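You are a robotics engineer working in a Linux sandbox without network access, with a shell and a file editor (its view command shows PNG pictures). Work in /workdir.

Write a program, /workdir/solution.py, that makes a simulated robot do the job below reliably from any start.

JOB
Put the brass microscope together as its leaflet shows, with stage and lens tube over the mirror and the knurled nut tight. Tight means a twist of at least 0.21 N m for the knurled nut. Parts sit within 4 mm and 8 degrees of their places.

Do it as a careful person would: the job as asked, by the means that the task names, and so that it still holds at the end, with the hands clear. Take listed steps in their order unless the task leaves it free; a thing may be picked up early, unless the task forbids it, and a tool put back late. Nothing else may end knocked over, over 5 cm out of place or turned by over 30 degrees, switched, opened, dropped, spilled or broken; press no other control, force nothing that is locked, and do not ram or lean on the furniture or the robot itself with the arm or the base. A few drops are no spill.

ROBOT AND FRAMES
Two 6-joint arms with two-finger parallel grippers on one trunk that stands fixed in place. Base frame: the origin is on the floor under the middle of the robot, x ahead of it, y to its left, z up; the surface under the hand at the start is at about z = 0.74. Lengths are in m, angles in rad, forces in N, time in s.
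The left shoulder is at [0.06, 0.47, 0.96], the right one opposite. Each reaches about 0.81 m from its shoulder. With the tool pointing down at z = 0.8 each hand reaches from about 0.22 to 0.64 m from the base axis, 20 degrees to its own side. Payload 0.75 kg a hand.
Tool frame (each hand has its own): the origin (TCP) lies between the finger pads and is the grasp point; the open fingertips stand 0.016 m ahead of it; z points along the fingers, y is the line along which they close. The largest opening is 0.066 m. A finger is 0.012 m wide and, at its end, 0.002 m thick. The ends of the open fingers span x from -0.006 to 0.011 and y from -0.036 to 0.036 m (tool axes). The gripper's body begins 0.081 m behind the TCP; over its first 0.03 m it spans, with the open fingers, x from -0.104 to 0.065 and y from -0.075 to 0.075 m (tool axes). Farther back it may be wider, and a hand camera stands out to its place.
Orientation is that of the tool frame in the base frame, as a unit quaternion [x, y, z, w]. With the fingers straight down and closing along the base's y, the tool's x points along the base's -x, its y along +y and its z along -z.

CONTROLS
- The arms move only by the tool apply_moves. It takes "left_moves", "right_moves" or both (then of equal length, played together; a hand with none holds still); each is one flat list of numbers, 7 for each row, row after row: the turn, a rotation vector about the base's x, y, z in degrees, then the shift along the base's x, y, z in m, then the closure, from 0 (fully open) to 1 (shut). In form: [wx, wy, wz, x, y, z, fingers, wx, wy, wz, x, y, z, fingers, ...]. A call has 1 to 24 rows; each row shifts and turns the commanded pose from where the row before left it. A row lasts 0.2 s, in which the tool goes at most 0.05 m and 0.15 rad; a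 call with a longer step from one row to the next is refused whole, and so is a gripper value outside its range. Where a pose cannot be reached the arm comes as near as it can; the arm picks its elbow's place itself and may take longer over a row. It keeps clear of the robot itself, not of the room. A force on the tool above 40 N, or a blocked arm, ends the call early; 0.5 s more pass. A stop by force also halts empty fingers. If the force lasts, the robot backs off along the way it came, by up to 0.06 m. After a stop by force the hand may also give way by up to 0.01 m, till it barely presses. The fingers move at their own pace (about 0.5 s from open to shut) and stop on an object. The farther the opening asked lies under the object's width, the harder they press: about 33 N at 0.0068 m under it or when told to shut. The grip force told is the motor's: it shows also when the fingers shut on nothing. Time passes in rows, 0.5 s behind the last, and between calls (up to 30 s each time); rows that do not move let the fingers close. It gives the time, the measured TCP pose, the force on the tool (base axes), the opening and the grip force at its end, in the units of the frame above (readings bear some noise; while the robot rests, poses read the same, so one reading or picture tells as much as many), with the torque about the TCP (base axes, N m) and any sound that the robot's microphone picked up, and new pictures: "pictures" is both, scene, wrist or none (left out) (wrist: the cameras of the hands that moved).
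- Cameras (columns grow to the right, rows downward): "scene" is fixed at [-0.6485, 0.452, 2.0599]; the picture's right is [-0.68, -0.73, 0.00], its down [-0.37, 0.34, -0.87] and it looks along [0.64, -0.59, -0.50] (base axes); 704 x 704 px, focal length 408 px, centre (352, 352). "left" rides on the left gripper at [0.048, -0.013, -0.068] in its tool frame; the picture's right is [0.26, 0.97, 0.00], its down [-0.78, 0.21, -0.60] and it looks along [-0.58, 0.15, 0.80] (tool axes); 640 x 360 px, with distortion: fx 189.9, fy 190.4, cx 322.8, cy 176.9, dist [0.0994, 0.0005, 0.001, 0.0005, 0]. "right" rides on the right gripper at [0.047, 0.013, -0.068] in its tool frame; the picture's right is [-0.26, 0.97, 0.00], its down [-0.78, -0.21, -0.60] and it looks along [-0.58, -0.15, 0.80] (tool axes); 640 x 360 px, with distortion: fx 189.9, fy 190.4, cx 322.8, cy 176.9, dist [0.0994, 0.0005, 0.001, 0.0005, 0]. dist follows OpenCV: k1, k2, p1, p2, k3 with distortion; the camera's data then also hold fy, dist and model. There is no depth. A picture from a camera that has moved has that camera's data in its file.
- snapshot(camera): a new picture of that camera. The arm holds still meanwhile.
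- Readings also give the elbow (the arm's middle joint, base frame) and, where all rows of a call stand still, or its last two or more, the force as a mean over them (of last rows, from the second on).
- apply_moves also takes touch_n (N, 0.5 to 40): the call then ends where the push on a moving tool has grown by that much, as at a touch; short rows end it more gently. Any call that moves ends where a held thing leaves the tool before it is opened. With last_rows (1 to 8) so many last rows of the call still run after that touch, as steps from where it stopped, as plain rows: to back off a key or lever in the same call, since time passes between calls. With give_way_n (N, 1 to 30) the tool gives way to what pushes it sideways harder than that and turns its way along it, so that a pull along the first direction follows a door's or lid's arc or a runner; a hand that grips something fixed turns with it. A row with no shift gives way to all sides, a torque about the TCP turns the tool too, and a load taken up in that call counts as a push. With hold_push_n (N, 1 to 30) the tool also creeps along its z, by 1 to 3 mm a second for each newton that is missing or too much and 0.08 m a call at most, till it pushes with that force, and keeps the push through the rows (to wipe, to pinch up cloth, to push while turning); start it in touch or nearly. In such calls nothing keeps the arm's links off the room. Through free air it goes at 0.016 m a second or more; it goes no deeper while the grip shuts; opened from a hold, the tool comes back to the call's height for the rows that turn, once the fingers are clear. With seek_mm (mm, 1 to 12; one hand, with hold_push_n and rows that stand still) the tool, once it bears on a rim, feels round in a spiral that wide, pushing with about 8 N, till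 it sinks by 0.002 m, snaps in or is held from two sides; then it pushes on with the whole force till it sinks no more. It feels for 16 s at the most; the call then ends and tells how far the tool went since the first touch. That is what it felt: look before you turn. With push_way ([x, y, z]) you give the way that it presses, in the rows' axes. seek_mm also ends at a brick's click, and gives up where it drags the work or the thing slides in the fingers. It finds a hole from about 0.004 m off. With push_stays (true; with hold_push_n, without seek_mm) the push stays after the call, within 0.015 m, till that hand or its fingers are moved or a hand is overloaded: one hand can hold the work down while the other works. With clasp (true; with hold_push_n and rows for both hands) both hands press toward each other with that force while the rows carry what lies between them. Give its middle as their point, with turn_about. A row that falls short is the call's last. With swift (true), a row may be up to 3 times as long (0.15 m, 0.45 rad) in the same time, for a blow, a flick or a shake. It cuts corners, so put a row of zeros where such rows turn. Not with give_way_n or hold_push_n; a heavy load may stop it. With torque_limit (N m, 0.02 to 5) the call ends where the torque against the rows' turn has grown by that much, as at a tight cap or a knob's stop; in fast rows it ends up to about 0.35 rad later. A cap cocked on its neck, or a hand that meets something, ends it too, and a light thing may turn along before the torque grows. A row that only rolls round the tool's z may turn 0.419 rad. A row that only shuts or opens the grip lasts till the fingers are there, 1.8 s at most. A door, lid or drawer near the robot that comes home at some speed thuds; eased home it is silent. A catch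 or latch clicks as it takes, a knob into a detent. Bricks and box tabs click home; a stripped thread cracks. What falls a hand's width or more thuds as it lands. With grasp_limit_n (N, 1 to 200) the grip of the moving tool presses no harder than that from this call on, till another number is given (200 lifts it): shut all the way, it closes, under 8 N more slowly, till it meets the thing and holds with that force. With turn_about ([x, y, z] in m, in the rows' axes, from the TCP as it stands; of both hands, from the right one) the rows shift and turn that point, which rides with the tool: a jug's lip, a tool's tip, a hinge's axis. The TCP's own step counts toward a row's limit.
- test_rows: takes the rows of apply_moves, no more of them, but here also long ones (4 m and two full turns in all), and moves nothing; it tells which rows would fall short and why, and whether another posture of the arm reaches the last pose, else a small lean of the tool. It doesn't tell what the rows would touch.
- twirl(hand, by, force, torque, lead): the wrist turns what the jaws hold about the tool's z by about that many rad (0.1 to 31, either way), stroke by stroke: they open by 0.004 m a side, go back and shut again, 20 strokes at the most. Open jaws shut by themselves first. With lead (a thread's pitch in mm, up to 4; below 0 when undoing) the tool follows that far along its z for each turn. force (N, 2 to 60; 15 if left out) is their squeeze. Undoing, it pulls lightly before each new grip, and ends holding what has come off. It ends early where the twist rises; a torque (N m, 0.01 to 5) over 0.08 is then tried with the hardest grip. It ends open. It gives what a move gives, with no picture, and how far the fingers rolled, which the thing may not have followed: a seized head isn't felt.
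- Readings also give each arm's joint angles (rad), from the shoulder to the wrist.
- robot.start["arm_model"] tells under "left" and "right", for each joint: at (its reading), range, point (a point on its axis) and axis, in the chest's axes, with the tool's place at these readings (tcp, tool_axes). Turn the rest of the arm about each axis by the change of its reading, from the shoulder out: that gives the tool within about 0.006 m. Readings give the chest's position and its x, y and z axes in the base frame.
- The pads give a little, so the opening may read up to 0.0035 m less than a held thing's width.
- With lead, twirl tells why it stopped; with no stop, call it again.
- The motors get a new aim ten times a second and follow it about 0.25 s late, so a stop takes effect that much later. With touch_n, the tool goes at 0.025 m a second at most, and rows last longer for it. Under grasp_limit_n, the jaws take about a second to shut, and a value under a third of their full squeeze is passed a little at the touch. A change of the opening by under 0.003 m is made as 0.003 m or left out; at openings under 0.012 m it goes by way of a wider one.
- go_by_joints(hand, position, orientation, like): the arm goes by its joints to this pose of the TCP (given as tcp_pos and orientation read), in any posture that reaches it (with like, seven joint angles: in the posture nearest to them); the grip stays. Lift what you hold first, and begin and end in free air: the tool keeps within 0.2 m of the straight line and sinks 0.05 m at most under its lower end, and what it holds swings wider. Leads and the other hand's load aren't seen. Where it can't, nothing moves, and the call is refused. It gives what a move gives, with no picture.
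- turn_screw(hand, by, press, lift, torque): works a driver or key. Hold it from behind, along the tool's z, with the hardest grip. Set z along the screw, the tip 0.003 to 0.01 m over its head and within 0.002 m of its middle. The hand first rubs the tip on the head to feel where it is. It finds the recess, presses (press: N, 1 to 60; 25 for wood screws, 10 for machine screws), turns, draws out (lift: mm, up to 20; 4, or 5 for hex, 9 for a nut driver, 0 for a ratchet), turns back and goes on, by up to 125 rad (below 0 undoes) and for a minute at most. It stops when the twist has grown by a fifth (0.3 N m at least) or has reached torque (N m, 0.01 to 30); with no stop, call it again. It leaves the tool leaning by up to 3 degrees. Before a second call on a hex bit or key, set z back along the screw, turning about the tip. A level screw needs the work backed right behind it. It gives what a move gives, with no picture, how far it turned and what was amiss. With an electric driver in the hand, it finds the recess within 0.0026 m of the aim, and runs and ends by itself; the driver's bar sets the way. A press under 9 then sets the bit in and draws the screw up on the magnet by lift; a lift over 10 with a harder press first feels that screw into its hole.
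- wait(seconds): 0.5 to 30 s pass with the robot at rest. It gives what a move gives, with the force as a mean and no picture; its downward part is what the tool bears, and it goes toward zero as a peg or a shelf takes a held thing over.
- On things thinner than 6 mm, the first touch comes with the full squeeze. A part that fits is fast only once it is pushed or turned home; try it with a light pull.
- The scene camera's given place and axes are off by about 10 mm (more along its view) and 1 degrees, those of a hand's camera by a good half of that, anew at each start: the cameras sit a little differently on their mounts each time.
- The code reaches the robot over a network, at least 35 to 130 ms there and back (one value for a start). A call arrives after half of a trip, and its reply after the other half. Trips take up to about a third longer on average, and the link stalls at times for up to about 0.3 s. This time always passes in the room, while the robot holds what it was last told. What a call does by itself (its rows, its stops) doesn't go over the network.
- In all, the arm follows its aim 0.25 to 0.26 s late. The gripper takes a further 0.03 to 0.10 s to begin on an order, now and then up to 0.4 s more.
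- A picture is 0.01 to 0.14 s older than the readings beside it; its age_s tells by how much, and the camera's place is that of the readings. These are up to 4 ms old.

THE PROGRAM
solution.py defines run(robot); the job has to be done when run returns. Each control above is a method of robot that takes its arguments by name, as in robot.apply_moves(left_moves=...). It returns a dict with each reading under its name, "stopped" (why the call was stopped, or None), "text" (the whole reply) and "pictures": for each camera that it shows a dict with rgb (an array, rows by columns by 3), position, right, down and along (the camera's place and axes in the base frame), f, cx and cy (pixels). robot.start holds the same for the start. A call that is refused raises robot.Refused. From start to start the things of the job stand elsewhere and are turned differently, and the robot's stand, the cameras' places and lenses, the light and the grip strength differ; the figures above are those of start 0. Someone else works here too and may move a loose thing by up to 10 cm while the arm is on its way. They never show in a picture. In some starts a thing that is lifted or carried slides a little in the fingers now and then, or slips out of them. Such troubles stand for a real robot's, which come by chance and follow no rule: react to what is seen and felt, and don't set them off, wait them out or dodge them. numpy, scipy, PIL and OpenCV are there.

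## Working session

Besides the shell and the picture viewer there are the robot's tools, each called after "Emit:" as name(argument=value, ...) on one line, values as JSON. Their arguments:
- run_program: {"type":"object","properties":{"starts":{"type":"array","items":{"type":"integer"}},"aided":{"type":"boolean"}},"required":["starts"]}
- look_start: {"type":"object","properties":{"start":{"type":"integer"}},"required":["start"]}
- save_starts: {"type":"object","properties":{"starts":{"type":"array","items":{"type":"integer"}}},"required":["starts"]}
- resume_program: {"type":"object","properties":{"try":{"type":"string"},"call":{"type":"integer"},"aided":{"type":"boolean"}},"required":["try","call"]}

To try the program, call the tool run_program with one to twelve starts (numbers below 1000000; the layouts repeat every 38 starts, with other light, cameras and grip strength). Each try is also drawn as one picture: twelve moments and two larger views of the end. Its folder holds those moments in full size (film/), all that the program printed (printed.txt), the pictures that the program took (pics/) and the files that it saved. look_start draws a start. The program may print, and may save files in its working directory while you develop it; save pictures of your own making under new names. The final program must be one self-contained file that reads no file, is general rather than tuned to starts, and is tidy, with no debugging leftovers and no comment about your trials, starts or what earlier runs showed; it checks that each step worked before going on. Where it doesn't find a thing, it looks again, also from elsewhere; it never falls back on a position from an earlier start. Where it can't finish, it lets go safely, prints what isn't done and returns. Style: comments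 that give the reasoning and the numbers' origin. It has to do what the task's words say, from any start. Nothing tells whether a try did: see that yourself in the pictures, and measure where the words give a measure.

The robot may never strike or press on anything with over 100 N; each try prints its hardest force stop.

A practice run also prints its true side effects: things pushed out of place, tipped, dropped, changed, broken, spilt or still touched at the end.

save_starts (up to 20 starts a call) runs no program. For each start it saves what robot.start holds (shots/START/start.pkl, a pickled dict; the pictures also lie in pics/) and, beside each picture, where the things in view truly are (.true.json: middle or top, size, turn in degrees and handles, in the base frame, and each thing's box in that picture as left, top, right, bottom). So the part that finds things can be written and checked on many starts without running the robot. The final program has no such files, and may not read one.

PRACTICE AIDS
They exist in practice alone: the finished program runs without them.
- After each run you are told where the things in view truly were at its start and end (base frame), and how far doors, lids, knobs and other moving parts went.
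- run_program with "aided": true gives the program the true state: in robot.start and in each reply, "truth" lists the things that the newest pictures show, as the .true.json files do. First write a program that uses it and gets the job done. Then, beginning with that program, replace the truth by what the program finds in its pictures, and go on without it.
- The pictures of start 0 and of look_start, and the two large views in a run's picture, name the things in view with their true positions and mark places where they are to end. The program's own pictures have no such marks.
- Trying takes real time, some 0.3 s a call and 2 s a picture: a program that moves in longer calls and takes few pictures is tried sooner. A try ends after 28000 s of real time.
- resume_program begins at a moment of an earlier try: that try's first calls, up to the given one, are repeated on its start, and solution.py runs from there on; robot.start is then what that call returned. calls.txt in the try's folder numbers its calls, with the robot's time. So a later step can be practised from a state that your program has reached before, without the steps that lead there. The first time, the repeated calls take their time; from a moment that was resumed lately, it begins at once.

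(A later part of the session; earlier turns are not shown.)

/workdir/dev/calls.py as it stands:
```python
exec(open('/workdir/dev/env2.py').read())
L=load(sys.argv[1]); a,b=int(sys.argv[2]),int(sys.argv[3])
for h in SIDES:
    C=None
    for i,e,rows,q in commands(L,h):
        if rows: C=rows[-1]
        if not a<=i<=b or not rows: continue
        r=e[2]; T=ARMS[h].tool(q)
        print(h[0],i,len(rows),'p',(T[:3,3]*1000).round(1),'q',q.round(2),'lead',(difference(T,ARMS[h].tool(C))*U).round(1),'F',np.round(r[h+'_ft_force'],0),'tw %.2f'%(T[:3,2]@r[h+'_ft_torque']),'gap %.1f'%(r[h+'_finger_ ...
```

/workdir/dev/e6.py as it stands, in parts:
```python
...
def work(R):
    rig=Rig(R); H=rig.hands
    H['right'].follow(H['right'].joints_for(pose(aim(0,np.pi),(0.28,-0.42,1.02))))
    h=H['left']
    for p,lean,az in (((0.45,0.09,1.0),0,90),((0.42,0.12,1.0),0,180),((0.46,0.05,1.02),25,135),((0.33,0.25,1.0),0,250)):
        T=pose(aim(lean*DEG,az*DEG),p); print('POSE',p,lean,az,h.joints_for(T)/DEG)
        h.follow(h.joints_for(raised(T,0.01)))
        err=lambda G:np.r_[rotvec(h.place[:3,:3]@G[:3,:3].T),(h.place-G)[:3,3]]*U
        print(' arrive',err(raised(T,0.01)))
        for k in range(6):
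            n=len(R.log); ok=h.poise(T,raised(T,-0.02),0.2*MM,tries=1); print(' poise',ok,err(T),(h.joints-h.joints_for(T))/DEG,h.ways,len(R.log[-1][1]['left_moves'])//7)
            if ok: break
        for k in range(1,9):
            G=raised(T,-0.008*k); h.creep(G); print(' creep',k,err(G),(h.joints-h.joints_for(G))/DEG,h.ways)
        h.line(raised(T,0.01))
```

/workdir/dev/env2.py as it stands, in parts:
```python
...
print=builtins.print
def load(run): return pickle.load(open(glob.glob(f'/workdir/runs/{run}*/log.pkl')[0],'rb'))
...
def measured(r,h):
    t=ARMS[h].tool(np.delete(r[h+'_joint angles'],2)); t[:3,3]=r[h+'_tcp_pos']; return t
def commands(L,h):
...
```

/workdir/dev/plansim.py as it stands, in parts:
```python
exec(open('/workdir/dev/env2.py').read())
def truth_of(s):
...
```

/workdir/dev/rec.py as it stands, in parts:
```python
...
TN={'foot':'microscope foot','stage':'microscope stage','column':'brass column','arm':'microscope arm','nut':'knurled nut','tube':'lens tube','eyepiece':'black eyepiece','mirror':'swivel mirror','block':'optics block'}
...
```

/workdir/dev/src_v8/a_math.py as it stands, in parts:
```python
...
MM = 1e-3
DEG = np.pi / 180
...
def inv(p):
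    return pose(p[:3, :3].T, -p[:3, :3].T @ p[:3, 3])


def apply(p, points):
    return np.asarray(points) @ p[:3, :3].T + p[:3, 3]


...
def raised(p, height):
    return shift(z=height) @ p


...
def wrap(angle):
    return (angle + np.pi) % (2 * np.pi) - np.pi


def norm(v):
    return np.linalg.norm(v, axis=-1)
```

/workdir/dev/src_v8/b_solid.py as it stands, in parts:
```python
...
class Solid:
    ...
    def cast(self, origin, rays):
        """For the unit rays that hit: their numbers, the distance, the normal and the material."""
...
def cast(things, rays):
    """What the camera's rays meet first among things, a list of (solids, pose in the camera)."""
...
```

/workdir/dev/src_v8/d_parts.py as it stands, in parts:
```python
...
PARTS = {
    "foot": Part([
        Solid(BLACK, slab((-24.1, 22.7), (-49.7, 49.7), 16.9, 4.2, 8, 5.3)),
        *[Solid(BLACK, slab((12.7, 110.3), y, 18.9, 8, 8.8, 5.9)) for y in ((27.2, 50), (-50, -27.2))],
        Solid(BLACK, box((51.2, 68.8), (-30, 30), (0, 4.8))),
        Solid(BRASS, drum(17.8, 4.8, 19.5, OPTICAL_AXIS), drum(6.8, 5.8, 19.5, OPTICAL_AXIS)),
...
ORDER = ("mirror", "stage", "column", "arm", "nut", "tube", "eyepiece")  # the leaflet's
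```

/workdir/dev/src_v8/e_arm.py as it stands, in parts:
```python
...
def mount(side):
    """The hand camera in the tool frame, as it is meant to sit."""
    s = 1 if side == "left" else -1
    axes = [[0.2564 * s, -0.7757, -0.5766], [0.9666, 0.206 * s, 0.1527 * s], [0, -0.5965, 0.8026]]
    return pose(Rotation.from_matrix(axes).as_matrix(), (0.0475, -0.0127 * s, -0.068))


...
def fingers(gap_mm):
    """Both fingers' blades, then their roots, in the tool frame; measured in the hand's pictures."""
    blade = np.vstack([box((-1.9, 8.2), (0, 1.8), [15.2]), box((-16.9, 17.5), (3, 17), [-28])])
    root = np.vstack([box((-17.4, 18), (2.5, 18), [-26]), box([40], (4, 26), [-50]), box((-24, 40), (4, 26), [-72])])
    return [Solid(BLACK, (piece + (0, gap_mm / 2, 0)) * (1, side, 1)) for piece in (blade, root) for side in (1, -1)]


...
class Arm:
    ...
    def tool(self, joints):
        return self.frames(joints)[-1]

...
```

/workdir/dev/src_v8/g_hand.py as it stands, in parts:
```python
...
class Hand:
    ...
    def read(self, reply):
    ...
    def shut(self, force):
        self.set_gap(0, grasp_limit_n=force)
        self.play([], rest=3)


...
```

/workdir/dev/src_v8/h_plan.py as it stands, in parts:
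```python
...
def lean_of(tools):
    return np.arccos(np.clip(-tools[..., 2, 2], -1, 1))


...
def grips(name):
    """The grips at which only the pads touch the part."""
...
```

View /tmp/a.png

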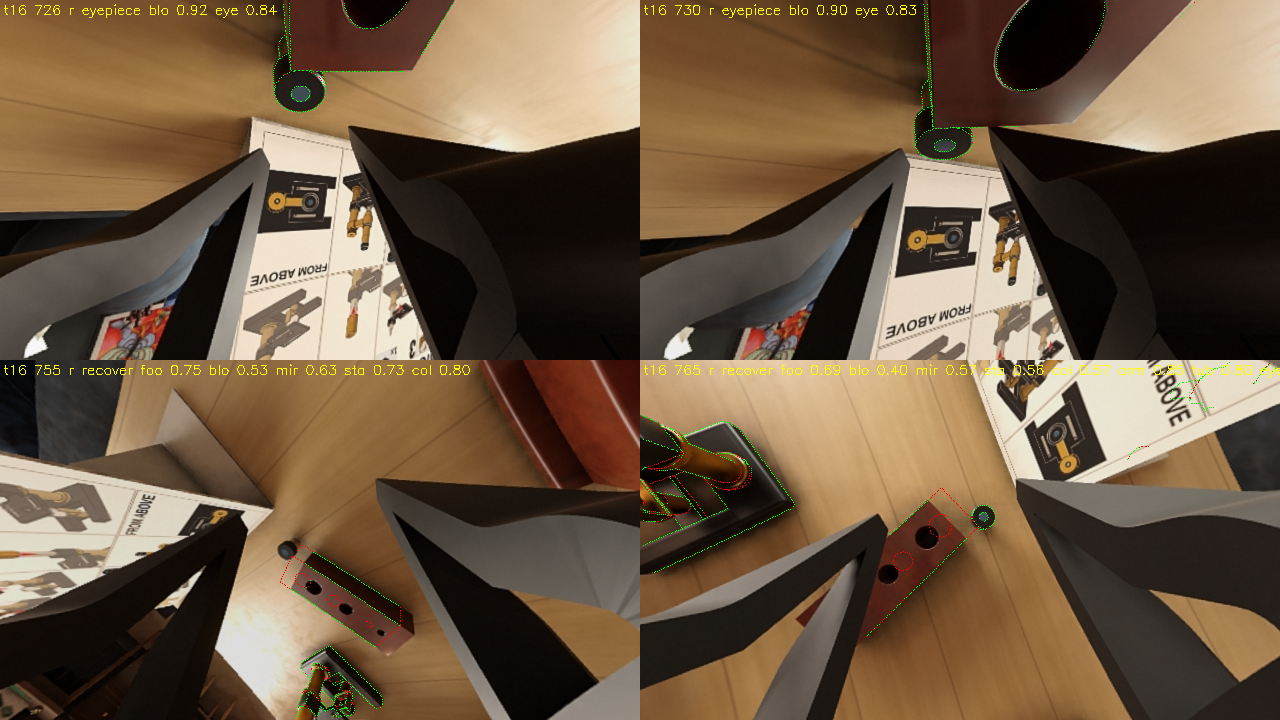

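```bash
cd /workdir && export OMP_NUM_THREADS=1 OPENBLAS_NUM_THREADS=1; cat > dev/myaw.py <<'E'
# myaw.py PREFIX: true mirror yaw relative to the foot, whenever it changes
exec(open('/workdir/dev/env2.py').read())
for d in sorted(glob.glob(f'/workdir/runs/{sys.argv[1]}*/log.pkl')):
    L=pickle.load(open(d,'rb')); T={}; last=None; out=[]
    for i,e in enumerate(L):
        now={t['name']:t for t in e[2].get('truth',[])}; T.update(now)
        if TN['mirror'] in now and TN['foot'] in now and abs(T[TN['mirror']]['centre'][2]-0.77)<0.002:
            y=round(wrap((T[TN['mirror']]['yaw']-T[TN['foot']]['yaw'])*DEG)/DEG)
            if last is None or abs(y-last)>1: out.append(f'{i}{e[3][:3]}:{y}'); last=y
    print(d.split('/')[-2],' '.join(out),flush=True)
E
python3 dev/myaw.py 02[5-9]
cat > /tmp/t.py <<'E'
exec(open('/workdir/dev/env2.py').read())
for name in ('mirror','stage','arm','tube'):
    part=PARTS[name]
    for g in grips(name):
        if g.hold.risk or round(lean_of(g.tool)/DEG)%10 or lean_of(g.tool)>65*DEG: continue
        cam=raised(part.seat,part.travel+0.014)@g.tool@mount('left')
        pts=np.vstack([apply(PARTS[n].seat,PARTS[n].points) for n in ('foot',*ORDER[:ORDER.index(name)])])[::5]
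        s=apply(inv(cam),pts); ins=(np.abs(s[:,0])<1.35*s[:,2])&(np.abs(s[:,1])<0.85*s[:,2])
        d=cast([(part.solids,inv(g.tool@mount('left'))),(fingers(round(g.hold.width/MM)),inv(mount('left')))],s/norm(s)[:,None])[0]
        vis=ins&np.isinf(d)
        print(name,f'lean {lean_of(g.tool)/DEG:.0f} x',g.tool[:3,0].round(1),f'in {ins.mean():.2f} vis {vis.mean():.2f} near {norm(apply(inv(g.tool@mount("left")),part.points)).min()*1000:.0f}')
E
python3 /tmp/t.py
```

```text
025_start7 163mir:-1 239sta:-3
025_start9 137mir:0
026_start0 161mir:0
026_start1 173mir:-2
026_start10 264mir:2
026_start12 103mir:4 106mir:2 108mir:4 897rec:11
026_start13 196mir:-1
026_start14 148mir:-2 150mir:0
026_start2 129mir:0
026_start3 146mir:1
026_start4 169mir:-1
026_start5 177mir:-2 267sta:-9
026_start6 148mir:-1
026_start8 130mir:-1
029_start0 120mir:-1 200col:-9
029_start11 145mir:2 147mir:0
029_start15 181mir:-1 464tig:-7
029_start16 155mir:-1
029_start18 157mir:-1
029_start19 155mir:0
029_start20 138mir:0
029_start21 160mir:0
029_start32 237mir:0
029_start7 114mir:1
029_start8 119mir:1 126mir:-1
mirror lean 60 x [0.5 0.  0.9] in 0.83 vis 0.48 near 68
mirror lean 50 x [0.6 0.  0.8] in 0.91 vis 0.58 near 69
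mirror lean 40 x [0.8 0.  0.6] in 0.93 vis 0.59 near 71
mirror lean 30 x [0.9 0.  0.5] in 0.94 vis 0.60 near 73
mirror lean 20 x [0.9 0.  0.3] in 0.95 vis 0.62 near 76
mirror lean 10 x [1.  0.  0.2] in 0.95 vis 0.63 near 76
mirror lean 0 x [1. 0. 0.] in 0.95 vis 0.62 near 76
mirror lean 10 x [ 1.   0.  -0.2] in 0.94 vis 0.53 near 76
mirror lean 20 x [ 0.9  0.  -0.3] in 0.93 vis 0.57 near 76
mirror lean 30 x [ 0.9  0.  -0.5] in 0.92 vis 0.61 near 77
mirror lean 40 x [ 0.8  0.  -0.6] in 0.89 vis 0.63 near 76
mirror lean 50 x [ 0.6  0.  -0.8] in 0.87 vis 0.71 near 74
mirror lean 60 x [ 0.5  0.  -0.9] in 0.84 vis 0.70 near 73
mirror lean 60 x [-0.5  0.   0.9] in 0.94 vis 0.52 near 76
mirror lean 50 x [-0.6  0.   0.8] in 0.93 vis 0.58 near 76
mirror lean 40 x [-0.8  0.   0.6] in 0.92 vis 0.61 near 75
mirror lean 30 x [-0.9  0.   0.5] in 0.90 vis 0.63 near 72
mirror lean 20 x [-0.9  0.   0.3] in 0.83 vis 0.59 near 70
mirror lean 10 x [-1.   0.   0.2] in 0.74 vis 0.56 near 69
mirror lean 0 x [-1.  0.  0.] in 0.66 vis 0.52 near 68
mirror lean 10 x [-1.   0.  -0.2] in 0.59 vis 0.49 near 68
mirror lean 20 x [-0.9  0.  -0.3] in 0.55 vis 0.50 near 68
mirror lean 30 x [-0.9  0.  -0.5] in 0.51 vis 0.49 near 69
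mirror lean 40 x [-0.8  0.  -0.6] in 0.50 vis 0.49 near 70
mirror lean 50 x [-0.6  0.  -0.8] in 0.48 vis 0.47 near 72
mirror lean 60 x [-0.5  0.  -0.9] in 0.46 vis 0.39 near 74
stage lean 60 x [0.  0.5 0.9] in 1.00 vis 0.69 near 80
stage lean 50 x [0.  0.6 0.8] in 1.00 vis 0.51 near 81
stage lean 40 x [0.  0.8 0.6] in 1.00 vis 0.30 near 84
stage lean 30 x [0.  0.9 0.5] in 1.00 vis 0.30 near 85
stage lean 20 x [0.  0.9 0.3] in 1.00 vis 0.40 near 83
stage lean 10 x [0.  1.  0.2] in 1.00 vis 0.62 near 81
stage lean 0 x [0. 1. 0.] in 1.00 vis 0.86 near 79
stage lean 10 x [ 0.   1.  -0.2] in 0.94 vis 0.90 near 78
stage lean 20 x [ 0.   0.9 -0.3] in 0.72 vis 0.71 near 76
stage lean 30 x [ 0.   0.9 -0.5] in 0.48 vis 0.48 near 76
stage lean 40 x [ 0.   0.8 -0.6] in 0.18 vis 0.18 near 72
stage lean 50 x [ 0.   0.6 -0.8] in 0.04 vis 0.04 near 68
stage lean 60 x [ 0.   0.5 -0.9] in 0.03 vis 0.03 near 65
stage lean 60 x [-0.  -0.5  0.9] in 1.00 vis 0.40 near 80
stage lean 50 x [-0.  -0.6  0.8] in 1.00 vis 0.27 near 81
stage lean 40 x [-0.  -0.8  0.6] in 1.00 vis 0.17 near 84
stage lean 30 x [-0.  -0.9  0.5] in 1.00 vis 0.22 near 85
stage lean 20 x [-0.  -0.9  0.3] in 1.00 vis 0.25 near 83
stage lean 10 x [-0.  -1.   0.2] in 1.00 vis 0.43 near 81
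stage lean 0 x [-0. -1.  0.] in 0.97 vis 0.59 near 79
stage lean 10 x [-0.  -1.  -0.2] in 0.80 vis 0.60 near 78
stage lean 20 x [-0.  -0.9 -0.3] in 0.59 vis 0.52 near 76
stage lean 30 x [-0.  -0.9 -0.5] in 0.28 vis 0.28 near 70
stage lean 40 x [-0.  -0.8 -0.6] in 0.06 vis 0.06 near 64
stage lean 50 x [-0.  -0.6 -0.8] in 0.05 vis 0.05 near 59
stage lean 60 x [-0.  -0.5 -0.9] in 0.03 vis 0.03 near 56
arm lean 60 x [0.5 0.  0.9] in 1.00 vis 0.43 near 75
arm lean 50 x [0.6 0.  0.8] in 1.00 vis 0.34 near 77
arm lean 40 x [0.8 0.  0.6] in 1.00 vis 0.35 near 80
arm lean 30 x [0.9 0.  0.5] in 1.00 vis 0.45 near 81
arm lean 20 x [0.9 0.  0.3] in 1.00 vis 0.45 near 77
arm lean 10 x [1.  0.  0.2] in 0.94 vis 0.44 near 70
arm lean 0 x [1. 0. 0.] in 0.78 vis 0.39 near 62
arm lean 10 x [ 1.   0.  -0.2] in 0.57 vis 0.28 near 53
arm lean 20 x [ 0.9  0.  -0.3] in 0.43 vis 0.10 near 42
arm lean 30 x [ 0.9  0.  -0.5] in 0.23 vis 0.07 near 29
arm lean 40 x [ 0.8  0.  -0.6] in 0.13 vis 0.00 near 18
arm lean 50 x [ 0.6  0.  -0.8] in 0.06 vis 0.00 near 13
arm lean 60 x [-0.5  0.   0.9] in 1.00 vis 0.33 near 64
arm lean 50 x [-0.6  0.   0.8] in 1.00 vis 0.27 near 72
arm lean 40 x [-0.8  0.   0.6] in 1.00 vis 0.26 near 79
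arm lean 30 x [-0.9  0.   0.5] in 1.00 vis 0.30 near 81
arm lean 20 x [-0.9  0.   0.3] in 1.00 vis 0.27 near 79
arm lean 10 x [-1.   0.   0.2] in 1.00 vis 0.42 near 77
arm lean 0 x [-1.  0.  0.] in 1.00 vis 0.61 near 75
arm lean 10 x [-1.   0.  -0.2] in 1.00 vis 0.83 near 73
arm lean 20 x [-0.9  0.  -0.3] in 0.92 vis 0.89 near 72
arm lean 30 x [-0.9  0.  -0.5] in 0.73 vis 0.73 near 72
arm lean 40 x [-0.8  0.  -0.6] in 0.53 vis 0.53 near 72
arm lean 50 x [-0.6  0.  -0.8] in 0.25 vis 0.25 near 73
arm lean 60 x [-0.5  0.  -0.9] in 0.10 vis 0.10 near 74
tube lean 60 x [0.5 0.  0.9] in 1.00 vis 0.71 near 62
tube lean 50 x [0.6 0.  0.8] in 1.00 vis 0.61 near 62
tube lean 40 x [0.8 0.  0.6] in 1.00 vis 0.48 near 63
tube lean 30 x [0.9 0.  0.5] in 1.00 vis 0.41 near 64
tube lean 20 x [0.9 0.  0.3] in 1.00 vis 0.30 near 63
tube lean 10 x [1.  0.  0.2] in 1.00 vis 0.43 near 62
tube lean 0 x [1. 0. 0.] in 1.00 vis 0.52 near 62
tube lean 10 x [ 1.   0.  -0.2] in 0.95 vis 0.55 near 63
tube lean 20 x [ 0.9  0.  -0.3] in 0.71 vis 0.38 near 64
tube lean 30 x [ 0.9  0.  -0.5] in 0.47 vis 0.21 near 67
tube lean 40 x [ 0.8  0.  -0.6] in 0.23 vis 0.04 near 70
tube lean 50 x [ 0.6  0.  -0.8] in 0.12 vis 0.02 near 73
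tube lean 60 x [ 0.5  0.  -0.9] in 0.05 vis 0.00 near 74
```

```bash
cd /workdir && export OMP_NUM_THREADS=1 OPENBLAS_NUM_THREADS=1; cat > /tmp/t.py <<'E'
exec(open('/workdir/dev/env2.py').read())
for d in sorted(glob.glob('/workdir/runs/02[4-9]*/dbg.txt')):
    import re
    ks=[(int(m.group(1)),m.group(2)) for m in re.finditer(r'TROUBLE (\d+) the (\w+) slipped',open(d).read())]
    if not ks: continue
    try: L=pickle.load(open(d.replace('dbg.txt','log.pkl'),'rb'))
    except Exception: print(d,ks,'no log'); continue
    for k,n in ks:
        r=L[k-1][2]; h='left' if 'left_moves' in L[k-1][1] else 'right'
        j=k-1
        while 'grasp_limit_n' not in L[j][1]: j-=1
        T={}
        for e in L[:j]: T.update({t['name']:t for t in e[2].get('truth',[])})
        a=T[TN[n]]
        for e in L[j:k+14]: T.update({t['name']:t for t in e[2].get('truth',[])})
        b=T[TN[n]]
        print(d.split('/')[-2],k,n,'moved',(np.subtract(r[h+'_tcp_pos'],L[j][2][h+'_tcp_pos'])*1000).round(),'dt %.1f'%(r['time']-L[j][2]['time']),a['centre'],a['yaw'],a['tilt'],'->',b['centre'],b['yaw'],b['tilt'])
E
python3 /tmp/t.py; grep -h -A7 INSPECT runs/029_start{0,15,7,8,11}/dbg.txt | grep -E "INSPECT" | cut -c1-120; grep -A3 -B3 "TROUBLE 204" runs/029_start0/dbg.txt | cut -c1-200;  python3 dev/calls.py 029_start0 187 204 | cut -c1-170
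```

```text
026_start12 897 eyepiece moved [ 36.  85. 158.] dt 64.5 [0.428, 0.093, 0.756] -135.0 0 -> [0.448, 0.19, 0.931] -133.0 0
026_start6 709 tube moved [ 2. -1. 42.] dt 8.0 [0.352, 0.129, 0.795] -62.0 0 -> [0.351, 0.128, 0.795] -57.0 0
026_start6 795 eyepiece moved [-1.  1. 29.] dt 6.5 [0.456, 0.178, 0.756] 142.0 0 -> [0.455, 0.179, 0.757] 140.0 0
029_start16 983 eyepiece moved [-7. -1. -5.] dt 4.3 [0.287, 0.011, 0.752] 62.0 77 -> [0.285, 0.013, 0.752] 50.0 77
/workdir/runs/029_start17/dbg.txt [(157, 'stage')] no log
029_start18 245 column moved [-1. -1. 44.] dt 10.5 [0.581, 0.088, 0.757] -92.0 0 -> [0.606, 0.11, 0.752] -56.0 90
029_start19 392 nut moved [-2.  2. 19.] dt 6.3 [0.393, 0.018, 0.747] 34.0 0 -> [0.391, 0.017, 0.747] 34.0 0
INSPECT 863 mir [-0.15  1.34  1.06  0.08  0.3   0.63]
INSPECT 814 mir [ 0.31 -1.23 -1.08  0.75  0.04  1.36]
INSPECT 792 mir [-0.4  -2.56  0.6   1.65 -0.11  0.73]
INSPECT 912 mir [ 0.07 -0.42 -0.23 -0.11 -0.59  0.19]
INSPECT 812 mir [-0.06 -0.01  0.    0.39 -0.36  1.38]
      179 0 [-0.39 -0.13  2.13] [0. 0. 0.] push 14.4
  rests [-1.11  1.49 -0.5   0.21  0.11  1.1 ] [stage [0.494, 0.19, 0.812] -90 t2]
MOVE 187 left column seat lean 5 [ -0.11  -0.11  15.44 133.46   4.38  82.09]
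TROUBLE 204 the fingers didn't get round the column [column [0.401, 0.186, 0.757] 155 t0]
    cand 4 column 0.79 [396.88 186.16 740.  ] [0. 0. 1.] 105 0
    cand 4 column 0.79 [397.31 185.89 740.  ] [0. 0. 1.] 61 0
    cand 4 column 0.77 [397.36 185.95 740.  ] [0. 0. 1.] 87 0
l 187 16 p [401.7 184.  817.2] q [ 0.69  0.47  1.77  0.03  0.8  -0.1 ] lead [ 0.8 -0.  -0.1 -1.3 -1.7 -7.4] F [-0. -0.  1.] tw 0.02 gap 41.7   
l 188 1 p [401.5 184.  817. ] q [ 0.69  0.47  1.77  0.03  0.8  -0.1 ] lead [ 0.8 -0.  -0.1 -1.1 -1.7 -7.2] F [ 1. -0.  2.] tw 0.04 gap 41.7 P  
l 189 2 p [402.4 183.6 808. ] q [ 0.69  0.49  1.77  0.03  0.78 -0.1 ] lead [ 1.1 -0.  -0.1 -2.  -1.7 -7.4] F [ 1. -1.  2.] tw 0.03 gap 41.7   
l 190 2 p [400.4 183.4 796.8] q [ 0.69  0.51  1.77  0.02  0.76 -0.08] lead [ 0.7 -0.2 -0.2 -0.8 -2.1 -5.5] F [-0.  1.  2.] tw 0.01 gap 41.7   
l 191 2 p [400.9 182.3 789.3] q [ 0.7   0.53  1.77  0.01  0.74 -0.08] lead [ 0.6 -0.2  0.  -0.7 -1.7 -5.9] F [-0.  2.  1.] tw 0.02 gap 41.7   
l 192 2 p [401.8 181.6 781. ] q [ 0.7   0.55  1.77  0.01  0.72 -0.08] lead [ 0.8 -0.1  0.1 -1.4 -1.3 -6.6] F [ 1. -0.  2.] tw 0.02 gap 41.7   
l 193 1 p [401.7 181.7 780.7] q [ 0.7   0.55  1.77  0.01  0.72 -0.08] lead [ 0.8 -0.1  0.1 -1.3 -1.4 -6.3] F [-0. -0.  2.] tw 0.01 gap 41.7 P  
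l 194 2 p [400.7 180.8 776.3] q [ 0.7   0.56  1.78  0.01  0.71 -0.08] lead [ 0.9  0.   0.4 -0.5 -0.2 -9.6] F [-2.  1.  7.] tw -0.07 gap 41.3   
l 195 3 p [397.3 180.3 767.5] q [ 0.71  0.58  1.78  0.01  0.69 -0.07] lead [  0.9  -0.1   0.5   3.2   1.4 -10.9] F [-6.  3.  9.] tw -0.04 gap 41.0   
l 196 1 p [395.8 180.7 764.7] q [ 0.71  0.58  1.78  0.01  0.69 -0.08] lead [ 0.8 -0.5  0.7  7.5  2.4 -9.6] F [-10.   3.  10.] tw -0.16 gap 41.0   
l 197 1 p [395.9 180.8 764.5] q [ 0.71  0.58  1.78  0.01  0.69 -0.07] lead [ 0.7 -0.9  0.8 11.2  3.4 -9. ] F [-14.   4.  12.] tw -0.28 gap 41.0   
l 198 1 p [396.1 180.8 764.4] q [ 0.71  0.58  1.78  0.01  0.69 -0.07] lead [ 0.5 -1.1  0.8 14.7  4.4 -8.4] F [-18.   7.  16.] tw -0.34 gap 40.6   
l 199 1 p [396.2 180.7 764.4] q [ 0.71  0.58  1.78  0.01  0.69 -0.07] lead [ 0.4 -1.4  0.7 17.   5.5 -7.8] F [-18.   6.  15.] tw -0.53 gap 40.6   
l 200 1 p [396.3 180.3 764.1] q [ 0.71  0.58  1.78  0.01  0.69 -0.07] lead [ 0.3 -1.7  0.9 16.9  7.  -6.9] F [-16.   5.  14.] tw -0.50 gap 40.6   
l 201 1 p [396.7 180.6 763.7] q [ 0.71  0.58  1.79  0.01  0.67 -0.07] lead [ 0.4 -1.6  1.1 16.5  8.1 -5.7] F [-15.   1.  16.] tw -0.48 gap 40.2   
l 202 1 p [396.6 180.4 763.7] q [ 0.71  0.58  1.79  0.01  0.67 -0.07] lead [ 0.5 -1.5  1.2 16.6  9.5 -4.6] F [-12.  -0.  14.] tw -0.41 gap 40.2   
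l 203 1 p [396.5 180.7 763.7] q [ 0.71  0.58  1.79  0.01  0.67 -0.07] lead [ 0.6 -1.4  1.6 16.7 10.5 -3.5] F [-10.  -0.   5.] tw -0.17 gap 40.2   
l 204 2 p [396.  180.6 763.5] q [ 0.71  0.58  1.79  0.    0.67 -0.07] lead [ 0.3 -1.3  1.7 17.2 10.6 -3.3] F [-10.  -1.   6.] tw -0.13 gap 47.2   
```

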